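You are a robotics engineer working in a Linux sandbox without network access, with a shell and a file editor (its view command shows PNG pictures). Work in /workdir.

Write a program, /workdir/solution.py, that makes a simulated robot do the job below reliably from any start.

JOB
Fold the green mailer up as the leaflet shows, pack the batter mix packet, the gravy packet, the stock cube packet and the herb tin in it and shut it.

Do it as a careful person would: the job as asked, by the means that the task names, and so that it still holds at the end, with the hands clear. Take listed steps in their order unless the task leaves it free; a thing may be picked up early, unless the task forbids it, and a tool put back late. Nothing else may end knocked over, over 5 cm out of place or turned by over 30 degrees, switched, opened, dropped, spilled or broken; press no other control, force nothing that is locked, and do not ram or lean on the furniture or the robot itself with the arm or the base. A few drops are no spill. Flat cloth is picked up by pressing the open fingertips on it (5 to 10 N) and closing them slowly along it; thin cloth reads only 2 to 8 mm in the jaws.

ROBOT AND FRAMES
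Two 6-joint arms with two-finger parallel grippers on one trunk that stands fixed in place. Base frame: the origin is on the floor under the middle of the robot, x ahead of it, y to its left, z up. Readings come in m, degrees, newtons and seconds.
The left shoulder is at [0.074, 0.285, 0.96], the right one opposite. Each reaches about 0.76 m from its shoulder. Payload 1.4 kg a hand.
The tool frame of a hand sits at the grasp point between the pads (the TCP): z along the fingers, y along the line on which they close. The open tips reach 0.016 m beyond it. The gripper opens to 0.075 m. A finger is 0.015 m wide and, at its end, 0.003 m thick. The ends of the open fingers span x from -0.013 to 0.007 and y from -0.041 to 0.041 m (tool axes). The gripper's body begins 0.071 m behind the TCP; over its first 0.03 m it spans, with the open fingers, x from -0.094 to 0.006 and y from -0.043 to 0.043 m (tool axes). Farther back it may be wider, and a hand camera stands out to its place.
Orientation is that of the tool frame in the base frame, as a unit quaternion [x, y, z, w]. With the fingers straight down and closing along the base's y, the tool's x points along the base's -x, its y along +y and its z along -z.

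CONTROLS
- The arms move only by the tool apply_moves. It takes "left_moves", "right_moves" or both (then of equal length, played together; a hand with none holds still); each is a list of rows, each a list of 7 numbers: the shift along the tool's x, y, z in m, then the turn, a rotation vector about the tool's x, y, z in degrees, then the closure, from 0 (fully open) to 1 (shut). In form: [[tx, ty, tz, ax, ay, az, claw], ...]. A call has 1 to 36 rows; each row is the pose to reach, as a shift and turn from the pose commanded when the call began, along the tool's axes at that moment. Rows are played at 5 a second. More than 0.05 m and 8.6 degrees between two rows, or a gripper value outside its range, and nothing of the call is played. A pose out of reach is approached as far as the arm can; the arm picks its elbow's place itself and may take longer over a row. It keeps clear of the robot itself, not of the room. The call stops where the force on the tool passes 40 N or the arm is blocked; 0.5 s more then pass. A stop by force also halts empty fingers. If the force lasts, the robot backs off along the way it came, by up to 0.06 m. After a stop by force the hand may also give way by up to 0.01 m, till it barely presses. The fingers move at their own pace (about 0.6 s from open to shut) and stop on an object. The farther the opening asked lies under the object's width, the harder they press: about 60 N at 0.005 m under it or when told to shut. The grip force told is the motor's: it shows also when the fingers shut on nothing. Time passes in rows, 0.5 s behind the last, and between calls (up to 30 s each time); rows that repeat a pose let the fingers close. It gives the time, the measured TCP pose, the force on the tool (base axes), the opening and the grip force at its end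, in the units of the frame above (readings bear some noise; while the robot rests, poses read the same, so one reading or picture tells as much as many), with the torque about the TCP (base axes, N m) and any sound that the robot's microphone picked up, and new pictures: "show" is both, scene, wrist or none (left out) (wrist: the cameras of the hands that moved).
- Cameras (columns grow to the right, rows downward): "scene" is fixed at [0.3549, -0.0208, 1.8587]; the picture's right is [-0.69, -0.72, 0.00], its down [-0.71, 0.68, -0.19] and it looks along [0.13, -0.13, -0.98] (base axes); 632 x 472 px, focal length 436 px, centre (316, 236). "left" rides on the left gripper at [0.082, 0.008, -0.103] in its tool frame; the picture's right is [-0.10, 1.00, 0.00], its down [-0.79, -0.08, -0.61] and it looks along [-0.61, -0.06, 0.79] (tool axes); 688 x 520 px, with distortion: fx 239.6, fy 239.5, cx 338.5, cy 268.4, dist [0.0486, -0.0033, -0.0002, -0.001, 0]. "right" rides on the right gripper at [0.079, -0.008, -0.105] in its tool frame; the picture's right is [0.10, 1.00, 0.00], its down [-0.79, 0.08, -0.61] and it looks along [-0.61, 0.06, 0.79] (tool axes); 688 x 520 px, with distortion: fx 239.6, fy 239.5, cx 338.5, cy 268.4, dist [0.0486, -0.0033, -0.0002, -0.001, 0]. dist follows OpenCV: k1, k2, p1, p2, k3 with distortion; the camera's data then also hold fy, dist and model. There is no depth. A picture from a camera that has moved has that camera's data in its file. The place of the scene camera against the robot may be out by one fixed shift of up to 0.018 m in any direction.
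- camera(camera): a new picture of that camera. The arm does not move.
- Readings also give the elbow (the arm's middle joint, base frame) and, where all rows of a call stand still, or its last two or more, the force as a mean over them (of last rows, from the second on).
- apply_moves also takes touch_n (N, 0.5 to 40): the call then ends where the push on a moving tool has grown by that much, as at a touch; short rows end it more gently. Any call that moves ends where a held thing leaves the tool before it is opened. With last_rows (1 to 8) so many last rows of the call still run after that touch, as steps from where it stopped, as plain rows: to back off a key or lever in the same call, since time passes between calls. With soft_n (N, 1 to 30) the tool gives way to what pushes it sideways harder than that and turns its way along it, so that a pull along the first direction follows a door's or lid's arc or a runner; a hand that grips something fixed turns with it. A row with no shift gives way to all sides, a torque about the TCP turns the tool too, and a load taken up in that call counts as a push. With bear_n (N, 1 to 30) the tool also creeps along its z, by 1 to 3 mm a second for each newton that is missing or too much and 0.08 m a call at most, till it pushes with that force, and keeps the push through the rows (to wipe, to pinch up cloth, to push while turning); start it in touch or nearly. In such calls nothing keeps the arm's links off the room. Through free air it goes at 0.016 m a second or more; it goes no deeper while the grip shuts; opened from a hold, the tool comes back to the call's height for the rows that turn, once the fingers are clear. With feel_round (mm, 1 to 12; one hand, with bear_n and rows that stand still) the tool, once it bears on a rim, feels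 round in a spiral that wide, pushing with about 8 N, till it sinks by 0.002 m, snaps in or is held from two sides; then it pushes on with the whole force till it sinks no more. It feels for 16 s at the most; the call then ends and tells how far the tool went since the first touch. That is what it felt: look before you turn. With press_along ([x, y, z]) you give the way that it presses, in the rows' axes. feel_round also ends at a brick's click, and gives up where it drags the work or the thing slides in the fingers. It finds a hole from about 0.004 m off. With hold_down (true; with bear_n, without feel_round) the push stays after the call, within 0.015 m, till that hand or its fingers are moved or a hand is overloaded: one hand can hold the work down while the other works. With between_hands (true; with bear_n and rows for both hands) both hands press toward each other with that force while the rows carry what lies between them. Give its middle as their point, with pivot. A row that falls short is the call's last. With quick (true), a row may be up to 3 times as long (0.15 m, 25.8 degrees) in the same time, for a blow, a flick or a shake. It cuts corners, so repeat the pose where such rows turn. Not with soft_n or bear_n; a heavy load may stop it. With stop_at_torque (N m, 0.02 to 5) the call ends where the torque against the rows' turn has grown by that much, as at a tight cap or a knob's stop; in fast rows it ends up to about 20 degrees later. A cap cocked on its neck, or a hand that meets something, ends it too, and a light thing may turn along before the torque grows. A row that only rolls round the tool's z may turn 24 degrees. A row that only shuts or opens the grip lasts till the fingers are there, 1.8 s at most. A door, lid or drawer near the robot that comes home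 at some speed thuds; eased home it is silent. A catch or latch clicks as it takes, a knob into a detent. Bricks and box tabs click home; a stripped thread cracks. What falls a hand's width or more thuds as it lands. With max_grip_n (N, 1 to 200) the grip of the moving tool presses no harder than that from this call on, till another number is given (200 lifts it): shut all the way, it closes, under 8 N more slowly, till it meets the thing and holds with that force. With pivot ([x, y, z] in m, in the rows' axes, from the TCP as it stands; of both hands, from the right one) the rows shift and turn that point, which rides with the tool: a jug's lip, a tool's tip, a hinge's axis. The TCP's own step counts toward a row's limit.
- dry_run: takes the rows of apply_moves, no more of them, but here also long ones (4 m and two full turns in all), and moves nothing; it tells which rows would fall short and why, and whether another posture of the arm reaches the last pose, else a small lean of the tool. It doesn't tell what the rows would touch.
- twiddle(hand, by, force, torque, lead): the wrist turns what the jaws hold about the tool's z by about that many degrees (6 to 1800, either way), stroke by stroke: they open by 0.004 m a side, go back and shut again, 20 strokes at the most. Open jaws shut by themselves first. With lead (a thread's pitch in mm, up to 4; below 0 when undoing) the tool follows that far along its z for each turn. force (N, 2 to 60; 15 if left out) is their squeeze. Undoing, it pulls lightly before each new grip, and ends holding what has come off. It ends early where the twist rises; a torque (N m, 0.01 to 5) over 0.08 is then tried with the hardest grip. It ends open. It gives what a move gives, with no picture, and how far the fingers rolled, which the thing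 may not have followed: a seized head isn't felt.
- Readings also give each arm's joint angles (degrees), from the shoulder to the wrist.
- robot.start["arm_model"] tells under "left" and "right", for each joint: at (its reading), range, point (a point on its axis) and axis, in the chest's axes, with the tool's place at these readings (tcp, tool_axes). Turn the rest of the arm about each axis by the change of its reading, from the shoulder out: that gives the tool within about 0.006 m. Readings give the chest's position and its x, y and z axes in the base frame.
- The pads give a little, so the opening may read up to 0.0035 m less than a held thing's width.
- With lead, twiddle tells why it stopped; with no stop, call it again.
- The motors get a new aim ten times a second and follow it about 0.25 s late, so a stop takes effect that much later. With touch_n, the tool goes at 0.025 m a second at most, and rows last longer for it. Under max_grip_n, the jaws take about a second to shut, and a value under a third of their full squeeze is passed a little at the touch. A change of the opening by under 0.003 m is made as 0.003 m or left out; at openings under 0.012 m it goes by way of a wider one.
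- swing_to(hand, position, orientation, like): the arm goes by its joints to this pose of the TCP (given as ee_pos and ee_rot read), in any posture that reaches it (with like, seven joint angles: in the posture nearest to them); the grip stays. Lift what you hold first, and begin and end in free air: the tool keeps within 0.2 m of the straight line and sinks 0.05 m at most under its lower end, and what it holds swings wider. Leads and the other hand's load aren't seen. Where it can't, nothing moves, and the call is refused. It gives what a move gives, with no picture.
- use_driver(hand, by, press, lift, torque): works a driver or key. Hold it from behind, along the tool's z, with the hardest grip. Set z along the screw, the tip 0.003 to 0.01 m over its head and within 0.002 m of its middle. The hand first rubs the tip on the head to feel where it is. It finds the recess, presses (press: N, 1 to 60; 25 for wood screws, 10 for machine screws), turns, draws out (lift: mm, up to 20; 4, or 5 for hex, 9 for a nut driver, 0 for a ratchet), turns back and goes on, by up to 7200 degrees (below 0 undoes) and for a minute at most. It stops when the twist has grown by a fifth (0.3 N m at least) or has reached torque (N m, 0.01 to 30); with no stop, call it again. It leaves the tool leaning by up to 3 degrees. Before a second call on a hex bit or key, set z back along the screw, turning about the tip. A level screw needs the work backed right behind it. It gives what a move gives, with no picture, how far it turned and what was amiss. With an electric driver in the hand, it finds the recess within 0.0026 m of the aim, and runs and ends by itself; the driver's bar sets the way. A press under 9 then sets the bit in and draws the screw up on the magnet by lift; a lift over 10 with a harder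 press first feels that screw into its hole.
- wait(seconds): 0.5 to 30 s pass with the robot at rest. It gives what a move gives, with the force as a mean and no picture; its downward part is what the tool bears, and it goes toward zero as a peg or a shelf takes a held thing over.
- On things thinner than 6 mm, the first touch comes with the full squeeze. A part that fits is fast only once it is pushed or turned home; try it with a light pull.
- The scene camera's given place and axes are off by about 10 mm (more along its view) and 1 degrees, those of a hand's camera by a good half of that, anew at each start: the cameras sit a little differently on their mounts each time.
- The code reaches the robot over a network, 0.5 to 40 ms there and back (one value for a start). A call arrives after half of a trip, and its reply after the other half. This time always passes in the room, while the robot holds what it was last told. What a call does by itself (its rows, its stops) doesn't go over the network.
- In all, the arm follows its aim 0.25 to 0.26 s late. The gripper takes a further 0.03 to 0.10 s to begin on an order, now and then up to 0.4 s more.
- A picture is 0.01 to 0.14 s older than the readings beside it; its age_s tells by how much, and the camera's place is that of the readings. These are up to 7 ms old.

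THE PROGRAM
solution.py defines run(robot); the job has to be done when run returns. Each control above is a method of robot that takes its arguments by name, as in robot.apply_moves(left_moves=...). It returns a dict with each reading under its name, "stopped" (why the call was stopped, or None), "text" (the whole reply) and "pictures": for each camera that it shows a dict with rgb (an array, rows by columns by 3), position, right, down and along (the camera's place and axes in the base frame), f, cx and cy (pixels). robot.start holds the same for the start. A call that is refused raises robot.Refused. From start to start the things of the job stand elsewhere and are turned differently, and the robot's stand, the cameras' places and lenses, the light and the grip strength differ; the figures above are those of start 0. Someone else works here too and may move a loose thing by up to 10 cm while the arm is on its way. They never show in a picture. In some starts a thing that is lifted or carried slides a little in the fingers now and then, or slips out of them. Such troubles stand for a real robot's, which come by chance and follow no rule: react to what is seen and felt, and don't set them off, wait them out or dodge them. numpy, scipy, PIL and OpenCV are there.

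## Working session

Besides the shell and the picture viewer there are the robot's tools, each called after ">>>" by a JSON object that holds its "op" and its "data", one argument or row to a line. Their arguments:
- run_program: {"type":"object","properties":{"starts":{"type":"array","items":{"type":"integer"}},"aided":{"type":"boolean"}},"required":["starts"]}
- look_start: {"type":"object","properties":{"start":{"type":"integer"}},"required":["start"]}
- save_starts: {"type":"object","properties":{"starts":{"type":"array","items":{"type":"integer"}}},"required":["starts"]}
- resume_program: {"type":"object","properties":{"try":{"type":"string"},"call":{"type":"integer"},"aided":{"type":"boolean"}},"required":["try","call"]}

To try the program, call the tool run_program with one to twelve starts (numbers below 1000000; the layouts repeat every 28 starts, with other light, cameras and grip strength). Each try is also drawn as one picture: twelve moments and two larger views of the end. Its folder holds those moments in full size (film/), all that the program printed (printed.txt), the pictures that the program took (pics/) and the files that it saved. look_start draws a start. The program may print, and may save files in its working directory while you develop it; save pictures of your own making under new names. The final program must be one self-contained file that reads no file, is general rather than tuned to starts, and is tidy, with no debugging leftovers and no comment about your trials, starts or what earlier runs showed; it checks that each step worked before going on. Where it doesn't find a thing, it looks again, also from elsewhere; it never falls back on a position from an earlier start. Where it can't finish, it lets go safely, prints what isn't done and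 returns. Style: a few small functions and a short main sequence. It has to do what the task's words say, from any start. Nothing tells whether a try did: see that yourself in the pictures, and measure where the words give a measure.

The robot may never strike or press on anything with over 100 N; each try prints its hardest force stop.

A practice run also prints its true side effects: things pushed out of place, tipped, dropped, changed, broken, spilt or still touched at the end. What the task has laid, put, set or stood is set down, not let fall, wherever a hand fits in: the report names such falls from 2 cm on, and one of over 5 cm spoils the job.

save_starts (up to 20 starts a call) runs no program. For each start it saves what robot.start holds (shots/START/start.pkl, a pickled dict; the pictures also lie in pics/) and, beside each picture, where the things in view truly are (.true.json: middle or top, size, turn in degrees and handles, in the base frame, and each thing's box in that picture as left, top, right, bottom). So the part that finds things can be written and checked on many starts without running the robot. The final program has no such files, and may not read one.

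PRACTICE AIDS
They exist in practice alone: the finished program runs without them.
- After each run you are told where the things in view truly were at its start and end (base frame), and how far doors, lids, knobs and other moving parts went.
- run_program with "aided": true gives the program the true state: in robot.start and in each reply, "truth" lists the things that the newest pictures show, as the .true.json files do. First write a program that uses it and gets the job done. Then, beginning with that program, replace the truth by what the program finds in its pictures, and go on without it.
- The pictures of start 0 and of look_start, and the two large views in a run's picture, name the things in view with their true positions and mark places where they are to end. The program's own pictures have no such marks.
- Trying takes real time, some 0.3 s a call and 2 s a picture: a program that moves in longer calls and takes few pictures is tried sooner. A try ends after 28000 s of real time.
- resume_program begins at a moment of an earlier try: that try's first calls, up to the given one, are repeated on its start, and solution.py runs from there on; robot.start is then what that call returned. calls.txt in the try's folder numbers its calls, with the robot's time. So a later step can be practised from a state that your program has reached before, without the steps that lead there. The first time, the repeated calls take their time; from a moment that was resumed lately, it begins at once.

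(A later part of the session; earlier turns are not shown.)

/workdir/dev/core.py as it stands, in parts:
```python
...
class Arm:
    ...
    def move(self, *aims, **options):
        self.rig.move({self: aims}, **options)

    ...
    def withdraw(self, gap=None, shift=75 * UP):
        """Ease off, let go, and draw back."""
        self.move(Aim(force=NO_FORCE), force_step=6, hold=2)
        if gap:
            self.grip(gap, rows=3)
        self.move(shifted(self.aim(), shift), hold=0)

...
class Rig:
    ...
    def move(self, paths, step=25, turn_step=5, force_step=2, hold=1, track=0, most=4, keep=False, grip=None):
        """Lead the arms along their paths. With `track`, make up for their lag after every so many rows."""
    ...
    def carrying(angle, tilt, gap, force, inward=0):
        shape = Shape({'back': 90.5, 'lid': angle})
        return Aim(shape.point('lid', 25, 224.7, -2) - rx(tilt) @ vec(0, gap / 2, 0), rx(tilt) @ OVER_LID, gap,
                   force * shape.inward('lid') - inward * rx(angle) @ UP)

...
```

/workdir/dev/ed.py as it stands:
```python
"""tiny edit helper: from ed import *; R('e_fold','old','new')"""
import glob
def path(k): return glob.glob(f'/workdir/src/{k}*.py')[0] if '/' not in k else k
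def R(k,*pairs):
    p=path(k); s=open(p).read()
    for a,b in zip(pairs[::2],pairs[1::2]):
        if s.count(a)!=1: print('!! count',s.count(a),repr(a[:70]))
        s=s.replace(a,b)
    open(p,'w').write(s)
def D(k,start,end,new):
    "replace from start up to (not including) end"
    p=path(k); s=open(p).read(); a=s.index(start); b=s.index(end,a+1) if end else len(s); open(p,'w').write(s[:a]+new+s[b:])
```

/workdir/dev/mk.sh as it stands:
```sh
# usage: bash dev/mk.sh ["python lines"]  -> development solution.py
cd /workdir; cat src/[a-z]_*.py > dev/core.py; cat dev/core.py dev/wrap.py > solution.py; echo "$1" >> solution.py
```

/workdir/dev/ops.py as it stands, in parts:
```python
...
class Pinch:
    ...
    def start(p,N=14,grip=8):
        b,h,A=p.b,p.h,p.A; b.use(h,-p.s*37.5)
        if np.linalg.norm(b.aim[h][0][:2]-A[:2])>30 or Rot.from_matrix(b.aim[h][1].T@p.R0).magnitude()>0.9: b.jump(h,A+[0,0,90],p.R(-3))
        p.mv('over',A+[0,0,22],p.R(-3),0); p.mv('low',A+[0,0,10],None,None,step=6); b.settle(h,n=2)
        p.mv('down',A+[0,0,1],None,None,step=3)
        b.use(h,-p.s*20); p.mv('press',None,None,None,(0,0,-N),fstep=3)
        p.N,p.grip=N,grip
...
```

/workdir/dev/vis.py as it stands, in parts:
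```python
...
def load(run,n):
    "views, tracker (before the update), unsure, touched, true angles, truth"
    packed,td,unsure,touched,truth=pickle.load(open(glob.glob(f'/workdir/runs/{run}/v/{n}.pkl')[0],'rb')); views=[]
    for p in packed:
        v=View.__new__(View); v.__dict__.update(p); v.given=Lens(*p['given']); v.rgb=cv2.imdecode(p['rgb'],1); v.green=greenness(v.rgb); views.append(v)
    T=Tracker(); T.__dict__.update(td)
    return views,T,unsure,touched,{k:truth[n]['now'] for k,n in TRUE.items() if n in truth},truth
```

```bash
cd /workdir; grep -E "^==" runs/107_start9/log.txt; grep -E "^     |LOOK|!" runs/107_start9/log.txt | cut -c1-130 | tail -37
```

```text
== #651 swing_lid_shut 0 t=828 real=183
== #651 crease_tuck 0 t=828 real=183
== #651 before hold_right_wall t=828 real=183
== #685 before hold_right_wall t=874 real=258
== #737 swing_lid_shut 1 t=931 real=350
     #697 l(26 82 224) e(1 1 2) F(0 3 1) g64
     #698 l(24 68 216) e(-1 -2 -1) F(-1 3 2) g64 Lid=4 Tk=49
     #699 l(23 56 206) e(-2 -5 -3) F(0 1 4) g64 Lid=6 Tk=63
     #700 l(23 53 198) e(-2 -3 -2) F(0 2 5) g64 Tk=78
     #701 l(23 59 192) e(-2 2 1) F(-2 0 5) g64 Lid=4 Tk=94
     #702 l(23 69 182) e(-2 8 -1) F(-3 -1 6) g64 Tk=122
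     #703 l(23 78 178) e(-2 11 3) F(-1 -4 6) g64 Lid=0 Tk=136
     #704 l(25 81 172) e(0 9 1) F(-2 -4 3) g64 Tk=141
     #705 l(27 63 164) e(2 1 -2) F(0 2 3) g54 Tk=137
     #706 l(26 39 156) e(1 -13 -5) F(-1 1 1) g44 Lid=4 Tk=130
     #707 l(26 33 156) e(1 -12 -3) F(1 3 0) g37 B=91 Lid=7 Tk=134
     #708 l(26 23 154) e(1 -9 -3) F(0 4 0) g37 Lid=13 Tk=132
     #709 l(25 19 152) e(0 1 -2) F(1 5 0) g37 Lid=15
     #710 l(25 12 149) e(0 7 1) F(0 5 0) g37 Lid=19
     #711 l(25 -3 141) e(0 4 1) F(1 5 0) g37 Lid=30 Tk=126
     #712 l(24 -19 131) e(-1 -2 3) F(1 3 1) g37 Lid=41 Tk=120
     #713 l(24 -33 113) e(-1 -7 -2) F(0 3 2) g37 Lid=53 Tk=117
     #714 l(24 -41 94) e(-1 -9 -6) F(-1 0 2) g37 Lid=65 Tk=115
     #715 l(24 -41 94) e(-1 -9 -7) F(-2 -1 2) g37
     #716 l(24 -42 84) e(-1 -7 -7) F(-2 -4 5) g37 Lid=72
     #717 l(24 -43 77) e(-1 -5 -4) F(-1 -3 3) g37 Lid=76
     #718 l(24 -43 77) e(-1 -4 -4) F(-2 -3 4) g37
     #719 l(25 -32 88) e(0 11 6) F(0 -1 0) g44 Lid=66 Tk=120
     #720 l(27 -35 91) e(2 13 8) F(-1 -1 1) g48 Lid=64 Tk=114
     #721 l(28 -38 94) e(3 16 7) F(0 1 0) g61 Tk=103
     #722 l(27 -48 94) e(2 13 3) F(0 1 2) g72 Lid=67 Tk=77
     #723 l(25 -57 93) e(0 3 2) F(1 0 2) g72 Lid=70
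     #724 l(25 -61 88) e(0 2 3) F(0 2 3) g72 M+(-2 1 0 t0) Lid=75
     #725 l(26 -63 78) e(1 1 2) F(0 1 2) g75 Lid=80
     #726 l(25 -64 71) e(0 1 0) F(-1 0 5) g75 Lid=85 Tk=66
     #727 l(24 -64 68) e(-1 1 1) F(-1 -1 13) g74 F=91 Tk=56
     #728 l(24 -64 68) e(-1 1 1) F(-2 -2 15) g74
     #729 l(25 -63 69) e(0 2 2) F(-3 -3 8) g74 Tk=54
     #730 l(26 -62 141) e(1 4 -1) F(0 0 -2) g75 Lid=52 Tk=61
     #731 r(103 27 68) e(-2 0 0) F(3 -1 7) g0
     #732 r(100 34 151) e(-5 6 8) F(0 -1 1) g0
#737 LOOK slr 0.69 at(392 179 -91) err(5 -11 -1) Lid~52/52 Tk~63/61 RFe~82/90
```

```bash
cd /workdir/dev; python3 - <<'E'
from ed import *
R('e',"range(135, 69, -16)","range(133, 84, -16)")
D('e','    arm.move(carrying(2, 4, 38, 2, 5)','    arm.withdraw()\n    rig.right.withdraw()\n\n\ndef shut_lid','''    arm.move(carrying(2, 4, 38, 2, 5), step=4, hold=0, grip=40)
    arm.move(*(carrying(angle, max(4, angle - 28), 38, 3.5, 3) for angle in np.linspace(10, 62, 7)), step=12, hold=0)
    arm.move(carrying(74, 40, 38, 4, 2), carrying(78, 20, 40, 4), carrying(81, 0, 44, 4), carrying(83, -8, 60, 4),
             step=4, hold=0)
    arm.move(carrying(88, -4, 75, 6), carrying(90, 0, 75, 12), step=5, force_step=3, hold=3)
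''')
E
cd ..; bash dev/mk.sh "RESUME='/workdir/runs/105_start9/st/651.pkl'; STOP=r' [1]\$'; VERBOSE=('swing_lid',)
_p0=Rig.play
def _p1(s,o,g=None):
    for k in range(0,len(o),3 if _D.tag=='swing_lid_shut' else 999): _p0(s,o[k:k+(3 if _D.tag=='swing_lid_shut' else 999)],g)
Rig.play=_p1"
```

```text
(no output)
```

>>> {"op": "resume_program", "data": {
  "try": "105_start9",
  "call": 651,
  "aided": true
}}

```text
start 9: the program ran to its end; ended at 930 s after 80 calls; force stops 0; side effects: none; picture: runs/108_start9/film.png
truly, at the start (base frame, m): green mailer middle [0.304, 0.133, 0.741], turned -74.0 degrees; batter mix packet middle [0.22, -0.234, 0.755], turned 101.0 degrees; green mailer inside top [0.307, 0.134, 0.743], turned -74.0 degrees; gravy packet middle [0.293, -0.224, 0.754], turned 96.0 degrees; stock cube packet middle [0.366, -0.213, 0.753], turned 100.0 degrees; herb tin middle [0.44, -0.202, 0.754], turned 95.0 degrees; green mailer front wall middle [0.209, 0.105, 0.741], turned to 0.0 degrees (shut 90.0, open 0.0); green mailer right front ear middle [0.248, -0.024, 0.741], turned to -0.0 degrees (shut 90.0, open 0.0); green mailer right outer wall middle [0.343, -0.003, 0.741], turned to 0.0 degrees (shut 90.0, open 0.0); small steel tray middle [0.327, -0.219, 0.746], turned 98.0 degrees; green mailer right wall top middle [0.353, -0.037, 0.741], turned to 0.0 degrees (shut 90.0, open 0.0); green mailer back wall middle [0.399, 0.161, 0.741], turned to -0.0 degrees (shut 90.0, open 0.0); green mailer right inner wall middle [0.363, -0.071, 0.741], turned to 0.0 degrees (shut 90.0, open 0.0); green mailer right back ear middle [0.435, 0.031, 0.741], turned to 0.0 degrees (shut 90.0, open 0.0); green mailer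 left front ear middle [0.172, 0.234, 0.741], turned to -0.0 degrees (shut 90.0, open 0.0); green mailer left outer wall middle [0.264, 0.268, 0.741], turned to 0.0 degrees (shut 90.0, open 0.0)
truly, at the end (base frame, m): batter mix packet middle [0.22, -0.234, 0.755], turned 101.0 degrees; green mailer left wall top middle [0.387, 0.295, 0.807], turned to 81.9 degrees (shut 90.0, open 0.0); green mailer right wall top middle [0.387, 0.085, 0.807], turned to 82.4 degrees (shut 90.0, open 0.0); green mailer left outer wall middle [0.387, 0.299, 0.774], turned to 89.6 degrees (shut 90.0, open 0.0); green mailer right outer wall middle [0.387, 0.082, 0.774], turned to 89.6 degrees (shut 90.0, open 0.0); green mailer left lid wing middle [0.387, 0.286, 0.78], turned to 93.2 degrees (shut 90.0, open 0.0); green mailer left inner wall middle [0.387, 0.292, 0.775], turned to 97.4 degrees (shut 90.0, open 0.0); green mailer right inner wall middle [0.387, 0.089, 0.775], turned to 96.9 degrees (shut 90.0, open 0.0); green mailer right lid wing middle [0.387, 0.094, 0.78], turned to 92.6 degrees (shut 90.0, open 0.0); green mailer lid middle [0.387, 0.19, 0.804], turned to 90.8 degrees (shut 90.0, open 0.0); green mailer tuck flap middle [0.323, 0.19, 0.773], turned to 88.8 degrees (shut 90.0, open 0.0); green mailer front wall middle [0.32, 0.19, 0.774], turned to 89.2 degrees (shut 90.0, open 0.0); green mailer back wall middle [0.453, 0.19, 0.774], turned to 91.2 degrees (shut 90.0, open 0.0); small steel tray middle [0.327, -0.219, 0.746], turned 98.0 degrees
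truly, parts that move: green mailer front wall turns from 90 (shut) to 0 (open) degrees: 0 at the start, 0 to 89.5 on the way, 89.2 at the end; green mailer right front ear turns from 90 (shut) to 0 (open) degrees: -0 at the start, -0 to 90 on the way, 89.6 at the end; green mailer right outer wall turns from 90 (shut) to 0 (open) degrees: 0 at the start, 0 to 90.4 on the way, 89.6 at the end; green mailer right wall top turns from 90 (shut) to 0 (open) degrees: 0 at the start, 0 to 82.4 on the way, 82.4 at the end; green mailer back wall turns from 90 (shut) to 0 (open) degrees: -0 at the start, -0 to 91.2 on the way, 91.2 at the end; green mailer right inner wall turns from 90 (shut) to 0 (open) degrees: 0 at the start, 0 to 96.9 on the way, 96.9 at the end; green mailer right back ear turns from 90 (shut) to 0 (open) degrees: 0 at the start, 0 to 89.7 on the way, 89.6 at the end; green mailer left front ear turns from 90 (shut) to 0 (open) degrees: -0 at the start, -0 to 89.6 on the way, 89.6 at the end
== #731 END t=930 real=164
```

```bash
cd /workdir; grep -E "^     |LOOK|!|^==" runs/108_start9/log.txt | cut -c1-130 | tail -32
```

```text
     #697 l(25 82 223) e(0 1 1) F(0 2 1) g64
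     #698 l(24 69 216) e(-1 -2 -1) F(-1 4 2) g64 Lid=4
     #699 l(23 56 206) e(-2 -5 -4) F(0 1 4) g64 Lid=6 Tk=63
     #700 l(23 54 199) e(-2 -2 -2) F(-1 0 5) g64 Tk=77
     #701 l(23 58 190) e(-2 1 -1) F(-1 0 6) g64 Tk=98
     #702 l(23 68 181) e(-2 7 -1) F(-1 -3 6) g64 Lid=3 Tk=122
     #703 l(23 79 179) e(-2 11 4) F(-2 -4 6) g64 Lid=-0 Tk=135
     #704 l(25 82 173) e(0 10 1) F(-1 -3 3) g64 Tk=140
     #705 l(24 69 163) e(-1 24 5) F(-1 1 4) g54
     #706 l(22 49 150) e(-3 4 -8) F(0 2 -1) g44 Tk=136
   !#707 stopped stopped in row 2 (left hand): the held thing left the tool; the commanded pose is now the measured one
     #708 l(22 38 148) e(-3 -7 -10) F(2 3 2) g37 B=91 Lid=5 Tk=141
     #709 l(22 21 145) e(-3 53 45) F(-1 6 0) g37 Lid=15 Tk=138
     #710 l(22 10 141) e(-3 42 40) F(1 5 1) g37 Lid=23 Tk=135
     #711 l(22 -7 128) e(-3 25 28) F(1 5 0) g37 Lid=36 Tk=133
     #712 l(20 -25 111) e(-5 7 11) F(1 3 2) g37 Lid=51 Tk=128
     #713 l(20 -32 97) e(-5 0 -4) F(0 3 1) g37 Lid=61
     #714 l(20 -37 86) e(-5 19 3) F(1 1 3) g37 Lid=68 Tk=125
     #715 l(20 -40 75) e(-5 16 -8) F(0 2 3) g37 Lid=74
     #716 l(19 -45 73) e(-6 11 -10) F(0 -1 1) g41 Lid=78 Tk=106
     #717 l(20 -47 74) e(-5 9 -9) F(0 0 2) g41 Lid=81 Tk=97
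     #718 l(20 -51 74) e(-5 6 -9) F(1 -1 0) g49 Lid=84 Tk=95
     #719 l(20 -54 75) e(-5 2 -8) F(1 -1 2) g60
     #720 l(20 -61 68) e(-5 4 1) F(0 2 2) g75 Lid=89 Tk=91
     #721 l(19 -62 61) e(-6 3 -7) F(0 2 6) g75 Lid=91 Tk=89
     #722 l(19 -62 61) e(-6 3 -7) F(1 1 7) g75
     #723 l(20 -63 63) e(-5 3 -4) F(0 1 -1) g75
     #724 l(21 -58 139) e(-4 7 -3) F(0 0 -1) g75
     #725 r(103 27 68) e(-2 -1 -1) F(4 -1 7) g0
     #726 r(101 30 141) e(-4 3 -2) F(0 0 -1) g0
#731 LOOK slr 0.81 at(394 179 -91) err(7 -11 -1) Lid~85/91 Tk~94/89 RFe~81/90
== #731 END t=930 real=164
```

```bash
cd /workdir/dev; cat vis.py; ls ../shots | tr '\n' ' '; python3 - <<'E'
from vis import *
import json
ims=[]
for s in range(28):
    t=json.load(open(glob.glob(f'/workdir/shots/{s}/pics/*scene*.true.json')[0]))
    t=t if isinstance(t,list) else t.get('things',t)
    if s==0: print([x for x in t if 'tin' in x['name'] or 'tray' in x['name']])
    im=pickle.load(open(f'/workdir/shots/{s}/start.pkl','rb'))['pictures']['scene']['rgb']
    b=[x for x in t if 'tray' in x['name']][0]; k=[k for k in b if 'box' in k][0]; l,tp,r,bt=b[k]; cx,cy=int((l+r)/2),int((tp+bt)/2)
    im=cv2.copyMakeBorder(im,100,100,100,100,0); ims.append(cv2.resize(im[cy+20:cy+180,cx+20:cx+180],None,fx=1.25,fy=1.25))
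cv2.imwrite('/workdir/view/trays.png',np.vstack([np.hstack(ims[i:i+7]) for i in range(0,28,7)])[...,::-1])
E
```

```text
import sys,pickle,json,time,glob,os; sys.path.insert(0,'/workdir/dev')
from core import *
from PIL import Image
np.set_printoptions(precision=2,suppress=True,linewidth=220)
TRUE={'front':'front wall','back':'back wall','lid':'lid','tuck':'tuck flap'}
for h in SIDE: TRUE.update({f'{h} front ear':f'{h} front ear',f'{h} back ear':f'{h} back ear',f'{h} wing':f'{h} lid wing',f'{h} outer':f'{h} outer wall',f'{h} top':f'{h} wall top',f'{h} inner':f'{h} inner wall'})
AB={'front':'F','back':'B','lid':'Lid','tuck':'Tk'}
for h in SIDE: AB.update({f'{h} {n}':h[0].upper()+a for n,a in(('front ear','Fe'),('back ear','Be'),('wing','W'),('outer','O'),('top','T'),('inner','I'))})
def overlay(T,v):
    im=np.ascontiguousarray(v.rgb.copy()); lens=T.lens(v)[0]; E=v.edges(lens,T.shape(),T.balls(v)); st,S=v.edge_strength(lens,E,2)
    for u,o,s in zip(v.pixels(lens,E.points),E.open,S.max(axis=1,initial=0)):
        cv2.circle(im,(int(u[0]*16),int(u[1]*16)),18,((255,255,0) if o else (0,255,255)) if s>.035 else (255,0,255),-1,cv2.LINE_AA,4)
    return im if v.camera=='scene' else im[::-1,::-1]
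def sheet(ims,name,cols=2,sc=1):
    ims=[cv2.resize(np.ascontiguousarray(i),None,fx=sc,fy=sc,interpolation=cv2.INTER_AREA) for i in ims]
    h,w=max(i.shape[0] for i in ims),max(i.shape[1] for i in ims); W=np.zeros((h*((len(ims)+cols-1)//cols),w*cols,3),np.uint8)
    for k,i in enumerate(ims): W[h*(k//cols):h*(k//cols)+i.shape[0],w*(k%cols):w*(k%cols)+i.shape[1]]=i
    Image.fromarray(W).save(f'/workdir/view/{name}.png')
def tip_in_box(T,h,q):
    P=posture(h,q+T.joint_errors(h,q)); o,yaw=T.frame(); return rz(-yaw)@(P.tcp+P.rot@FINGERTIP-o)
def load(run,n):
    "views, tracker (before the update), unsure, touched, true angles, truth"
    packed,td,unsure,touched,truth=pickle.load(open(glob.glob(f'/workdir/runs/{run}/v/{n}.pkl')[0],'rb')); views=[]
    for p in packed:
        v=View.__new__(View); v.__dict__.update(p); v.given=Lens(*p['given']); v.rgb=cv2.imdecode(p['rgb'],1); v.green=greenness(v.rgb); views.append(v)
    T=Tracker(); T.__dict__.update(td)
    return views,T,unsure,touched,{k:truth[n]['now'] for k,n in TRUE.items() if n in truth},truth
0 1 10 11 12 13 14 15 16 17 18 19 2 20 21 22 23 24 25 26 27 3 4 5 6 7 8 9 [{'name': 'herb tin', 'centre': [0.399, -0.238, 0.754], 'size': [0.058, 0.04, 0.02], 'yaw': -139.0, 'tilt': 0, 'foot_top_z': [0.744, 0.764], 'box': [349, 238, 374, 256]}]Traceback (most recent call last):
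  File "<stdin>", line 9, in <module>
IndexError: list index out of range
```

View /workdir/view/trays.png

```text
The path /workdir/view/trays.png does not exist. Please provide a valid path.
```

```bash
cd /workdir; wc -l src/*.py; cat src/a_base.py src/b_model.py
```

```text
  182 src/a_base.py
  125 src/b_model.py
  325 src/c_track.py
  283 src/d_rig.py
  561 src/e_fold.py
   26 src/g_main.py
 1502 total
"""Fold the green mailer, pack the three packets and the herb tin in it, and shut it.

A model of the mailer's panels is fitted to the pictures. The fit tells where the mailer
lies, how far each crease is folded, and how far the arms are off their readings. Each
step is planned from that fit, checked with new pictures, and repeated if it fell short.

Lengths are in mm, angles in degrees and forces in N. In the mailer's frame the origin
lies on the table under the middle of its floor, x points to its right wall and y to its lid.
"""
import re
from collections import Counter, namedtuple

import cv2
import numpy as np
from scipy.ndimage import map_coordinates
from scipy.optimize import least_squares
from scipy.spatial.distance import cdist
from scipy.spatial.transform import Rotation

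TABLE = 740.0
SIDE = {'left': -1, 'right': 1}
OTHER = {'left': 'right', 'right': 'left'}


class Unfinished(Exception):
    """A step that can't be done."""


class Stopped(Exception):
    """A hand met something that it didn't expect."""


# ---------------------------------------------------------------- geometry

def vec(*values):
    return np.array(values, float)


def unit(v):
    return v / (np.linalg.norm(v, axis=-1, keepdims=True) + 1e-12)


def cos(angle):
    return np.cos(np.radians(angle))


def sin(angle):
    return np.sin(np.radians(angle))


def atan(y, x):
    return np.degrees(np.arctan2(y, x))


def heading(angle):
    return vec(cos(angle), sin(angle), 0)


def turn(rotation_vector):
    return cv2.Rodrigues(np.radians(np.array(rotation_vector, float)))[0]


def turn_between(a, b):
    """The rotation vector, in a's axes, that takes orientation a to b."""
    return np.degrees(cv2.Rodrigues(a.T @ b)[0].ravel())


def rx(angle):
    return turn([angle, 0, 0])


def rz(angle):
    return turn([0, 0, angle])


def blend(a, b, share):
    return a @ turn(share * turn_between(a, b))


def box_distance(points, low, high):
    return np.linalg.norm(points - np.clip(points, low, high), axis=-1)


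UP = vec(0, 0, 1)
FINGERS_DOWN = np.diag([-1.0, 1, -1])


def lean(roll, toward=0, tilt=0):
    """Fingers down, their sloping side facing `roll`, their tips swung `toward` a heading."""
    return turn(np.cross(heading(toward), UP) * tilt) @ rz(roll) @ FINGERS_DOWN


# ---------------------------------------------------------------- the arms' build

JOINT_LOW = vec(-148, -88, 2, -88, 2, -118)
JOINT_HIGH = vec(173, 118, 175, 88, 178, 118)
JOINT_ZERO = vec(0, 0, 90, 90, 90, 0)
JOINT_POINTS = vec((60, 0, 919.1), (80, 0, 960), (80, 0, 1224), (325, 0, 1284), (325, 0, 1210), (325, 0, 1174.7))
JOINT_STIFFNESS = vec(80, 80, 80, 10, 10, 10) * 1000 * np.pi / 180    # N mm a degree
FINGERTIP = vec(-3, 0, 16)
FULL_GAP = 75.0
TRUNK = vec((-70, -430, 830), (170, 430, 890))

Posture = namedtuple('Posture', 'tcp rot points axes')


def posture(hand, joints):
    """The tool's pose and the joints' axes in the base frame."""
    s = -SIDE[hand]
    shoulder = vec(0, 300 * s, 0)
    rest_axes = vec((0, 0, -s), (0, 1, 0), (0, 1, 0), (0, 1, 0), (s, 0, 0), (0, 0, s))
    rot, shift, points, axes = np.eye(3), shoulder, [], []
    for point, axis, angle in zip(JOINT_POINTS, rest_axes, joints - JOINT_ZERO):
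        points.append(rot @ point + shift)
        axes.append(rot @ axis)
        rot = rot @ turn(axis * angle)
        shift = points[-1] - rot @ point
    return Posture(rot @ vec(281, 0, 1043.7) + shift, rot @ FINGERS_DOWN, np.array(points), np.array(axes))


def joints_for(hand, tcp, rot):
    """The joint angles of a tool pose. Those of a pose out of reach lie outside their range."""
    s = -SIDE[hand]
    wrist = tcp + rot @ vec(-44, 0, -166.3) - vec(60, 300 * s, 960)
    azimuth = atan(wrist[1], wrist[0])
    m = rz(-azimuth) @ rot @ FINGERS_DOWN
    pitch, swing, roll = atan(m[0, 2], m[2, 2]), atan(-m[1, 2], np.hypot(m[1, 0], m[1, 1])), atan(m[1, 0], m[1, 1])
    out, up = np.hypot(*wrist[:2]) - 20 + 74 * sin(pitch), wrist[2] + 74 * cos(pitch)
    upper, fore = 264, np.hypot(245, 60)
    elbow = np.degrees(np.arccos(np.clip((out ** 2 + up ** 2 - upper ** 2 - fore ** 2) / (2 * upper * fore), -1, 1)))
    lift = atan(out, up) - atan(fore * sin(elbow), upper + fore * cos(elbow))
    bend = elbow + atan(60, 245) if elbow > 0 else upper + fore - np.hypot(out, up)
    return vec(-s * azimuth, lift, bend, pitch - lift - bend + 180, 90 + s * swing, s * roll)


def joint_room(joints):
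    """How far the nearest joint is from its limit; a stretched elbow counts as one."""
    return min((joints - JOINT_LOW).min(), (JOINT_HIGH - joints).min(), joints[2] - 25)


def nearest_joints(hand, place, rot, point, errors):
    """Joint readings that bring a point of the tool to a place, giving up some lean if need be."""
    true = joints_for(hand, place - rot @ point, rot)
    error = errors(true - errors(true))
    if joint_room(true - error) >= 3:
        return true - error

    def miss(joints):
        pose = posture(hand, joints + error)
        return np.r_[pose.tcp + pose.rot @ point - place, 0.3 * turn_between(pose.rot, rot)]

    low, high = JOINT_LOW + vec(3, 3, 26, 3, 3, 3), JOINT_HIGH - 3
    return least_squares(miss, np.clip(true - error, low + 1, high - 1), bounds=(low, high), max_nfev=30).x


def weight_torques(hand, joints):
    """What the arm's own weight loads each joint with, in N m."""
    pose = posture(hand, joints)
    p = pose.points
    links = ((1.2, (p[1] + p[2]) / 2), (1.0, (p[2] + p[3]) / 2), (0.45, p[4]), (0.4, p[5]),
             (0.6, pose.tcp + pose.rot @ vec(-40, 0, -110)))
    levers = np.cross(pose.axes, UP)
    torques = np.zeros(6)
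    for carried_by, (mass, middle) in enumerate(links, 2):
        torques[:carried_by] += mass * 9.81e-3 * np.sum((middle - p) * levers, axis=1)[:carried_by]
    return torques


def arm_balls(hand, joints, gap):
    """Middles and radii of balls that fill the arm. The last three are its camera and bracket."""
    pose = posture(hand, joints)
    p = pose.points
    limbs = [*np.linspace(p[1], p[2], 6), *np.linspace(p[2], p[3], 6)[1:], p[4] + 30 * -SIDE[hand] * pose.axes[4]]
    tool = [(-44, 0, z, 38) for z in (-165, -135)]
    tool += [(x, y, -90, 26) for x in (-72, -44, -16) for y in (-28, 28)]
    for s in (-1, 1):
        tool += [(x, s * (gap / 2 + y), z, r) for x, y, z, r in
                 ((-3, 1, 11, 6), (-6, 1, 0, 9), (-11, 1, -14, 13), (-10, 4, -34, 16), (-28, 4, -36, 16),
                  (-12, 8, -58, 18), (-44, 8, -60, 18))]
    tool = np.array(tool + [(25, 0, -112, 16), (52, 0, -118, 16), (86, 0, -112, 28)])
    middles = np.r_[limbs, pose.tcp + tool[:, :3] @ pose.rot.T]
    return middles, np.r_[np.full(len(limbs), 46), tool[:, 3]]


# ---------------------------------------------------------------- the mailer's build

CARD = 3.0
Panel = namedtuple('Panel', 'parent hinge outward outline')


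def make_panels():
    """The flat blank, with each panel after the one that it hangs on."""
    def whole(half):
        return half + [(-x, y) for x, y in half[::-1]]

    ear = [(105, 69), (162, 69), (166, 73), (166, 113.5), (141, 126), (105, 128.5)]
    wing = [(96.5, 133), (112, 139), (125, 149), (140, 167), (152.3, 188), (152.3, 234), (96.5, 254)]
    panels = {
        'floor': Panel(None, (0, 0), 0, whole([(108, -66.5), (108, 66.5)])),
        'front': Panel('floor', (0, -66.5), -90,
                       whole([(0, -120.5), (7.4, -123.6), (10.5, -131), (105, -131), (105, -66.5)])),
        'back': Panel('floor', (0, 66.5), 90, whole([(105, 66.5), (105, 131)])),
        'lid': Panel('back', (0, 131), 90, whole([(96.5, 131), (96.5, 260.7)])),
        'tuck': Panel('lid', (0, 260.7), 90, whole([(92, 260.7), (92, 299), (89, 309), (82, 316), (72, 319)])),
    }
    for hand, s in SIDE.items():
        for name, parent, hinge, outline in (
                ('front ear', 'front', 105, [(x, -y) for x, y in ear[::-1]]),
                ('back ear', 'back', 105, ear),
                ('wing', 'lid', 96.5, wing),
                ('outer', 'floor', 108, [(108, -67.3), (173.3, -67.3), (173.3, 67.3), (108, 67.3)]),
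                ('top', hand + ' outer', 173.3, [(173.3, -63), (180, -63), (180, 63), (173.3, 63)]),
                ('inner', hand + ' top', 180, [(180, -63), (243, -60), (243, 60), (180, 63)])):
            panels[f'{hand} {name}'] = Panel(parent, (s * hinge, 0), 90 - 90 * s,
                                             [(s * x, y) for x, y in outline[::s]])
    return panels


PANELS = make_panels()
CREASES = list(PANELS)[1:]
PANEL_BOXES = np.array([[(*bound(panel.outline, axis=0), 0) for panel in PANELS.values()] for bound in (np.min, np.max)])
MAP_ORIGIN, MAP_SCALE = vec(260, 140), 2


def side_folded(hand, outer, top, inner):
    return {hand + ' outer': outer, hand + ' top': top, hand + ' inner': inner}


def hangs_on(name, crease):
    return name is not None and (name == crease or hangs_on(PANELS[name].parent, crease))


def make_panel_map():
    """The flat blank as a picture of panel numbers, with -1 where there is no card."""
    picture = np.full((470 * MAP_SCALE, 520 * MAP_SCALE), -1, np.int16)
    for number, panel in enumerate(PANELS.values()):
        cv2.fillPoly(picture, [np.int32(np.round((panel.outline + MAP_ORIGIN) * MAP_SCALE))], number)
    return picture


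PANEL_MAP = make_panel_map()
MOVED_BY = np.array([[hangs_on(name, crease) for crease in CREASES] for name in PANELS])


def panel_at(flat):
    """The numbers of the panels at points of the flat blank."""
    cell = np.clip((flat[..., :2] + MAP_ORIGIN) * MAP_SCALE + 0.5, 0, vec(*PANEL_MAP.shape[::-1]) - 1).astype(int)
    return PANEL_MAP[cell[..., 1], cell[..., 0]]


Rim = namedtuple('Rim', 'panel flat outward cut')


def make_rim(spacing=6):
    """Points along the panels' outlines; `cut` marks those on an open cut edge."""
    rows = []
    for number, panel in enumerate(PANELS.values()):
        corners = np.c_[panel.outline, np.zeros(len(panel.outline))]
        for a, b in zip(corners, np.roll(corners, -1, axis=0)):
            count = int(np.linalg.norm(b - a) / spacing)
            rows += [(number, a + (b - a) * (k + 0.5) / count, np.cross(unit(b - a), UP)) for k in range(count)]
    panel, flat, outward = map(np.array, zip(*rows))
    tab = (abs(flat[:, 0]) > 242) & (abs(abs(flat[:, 1]) - 35) < 14)
    return Rim(*(part[~tab] for part in (panel, flat, outward, panel_at(flat + outward) < 0)))


RIM = make_rim()


class Shape:
    """The mailer with its creases at given angles: for each panel, flat points map to rot @ point + shift."""

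    def __init__(self, angles, origin=vec(0, 0, 0), yaw=0.0):
        placed = {'floor': (rz(yaw), origin + UP * CARD / 2)}
        self.hinges = []
        for name in CREASES:
            panel = PANELS[name]
            rot, shift = placed[panel.parent]
            hinge, axis = vec(*panel.hinge, 0), heading(panel.outward - 90)
            folded = rot @ turn(axis * angles.get(name, 0))
            placed[name] = (folded, shift + (rot - folded) @ hinge)
            self.hinges.append((rot @ hinge + shift, rot @ axis))
        self.placed = placed
        self.rots, self.shifts = map(np.array, zip(*placed.values()))

    def point(self, name, x, y, inward=0.0):
        """A point of the flat blank, `inward` off the middle of the card toward its inner face."""
        rot, shift = self.placed[name]
        return rot @ vec(x, y, inward) + shift

    def inward(self, name):
        return self.placed[name][0][:, 2]

    def outlines(self):
        return [np.array([self.point(name, *corner) for corner in panel.outline]) for name, panel in PANELS.items()]

    def distance(self, points):
        flat = (points - self.shifts[:, None]) @ self.rots
        return box_distance(flat, *PANEL_BOXES[:, :, None]).min(axis=0)

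    def first_hit(self, eye, targets):
        """Where the rays from the eye meet card, as a share of the way to their targets."""
        start = np.einsum('pij,pi->pj', self.rots, eye - self.shifts)[:, None]
        rays = (targets - eye) @ self.rots
        share = -start[..., 2] / (rays[..., 2] + 1e-9)
        on_card = panel_at(start + share[..., None] * rays) == np.arange(len(PANELS))[:, None]
        return np.where(on_card & (share > 0), share, np.inf).min(axis=0)
```

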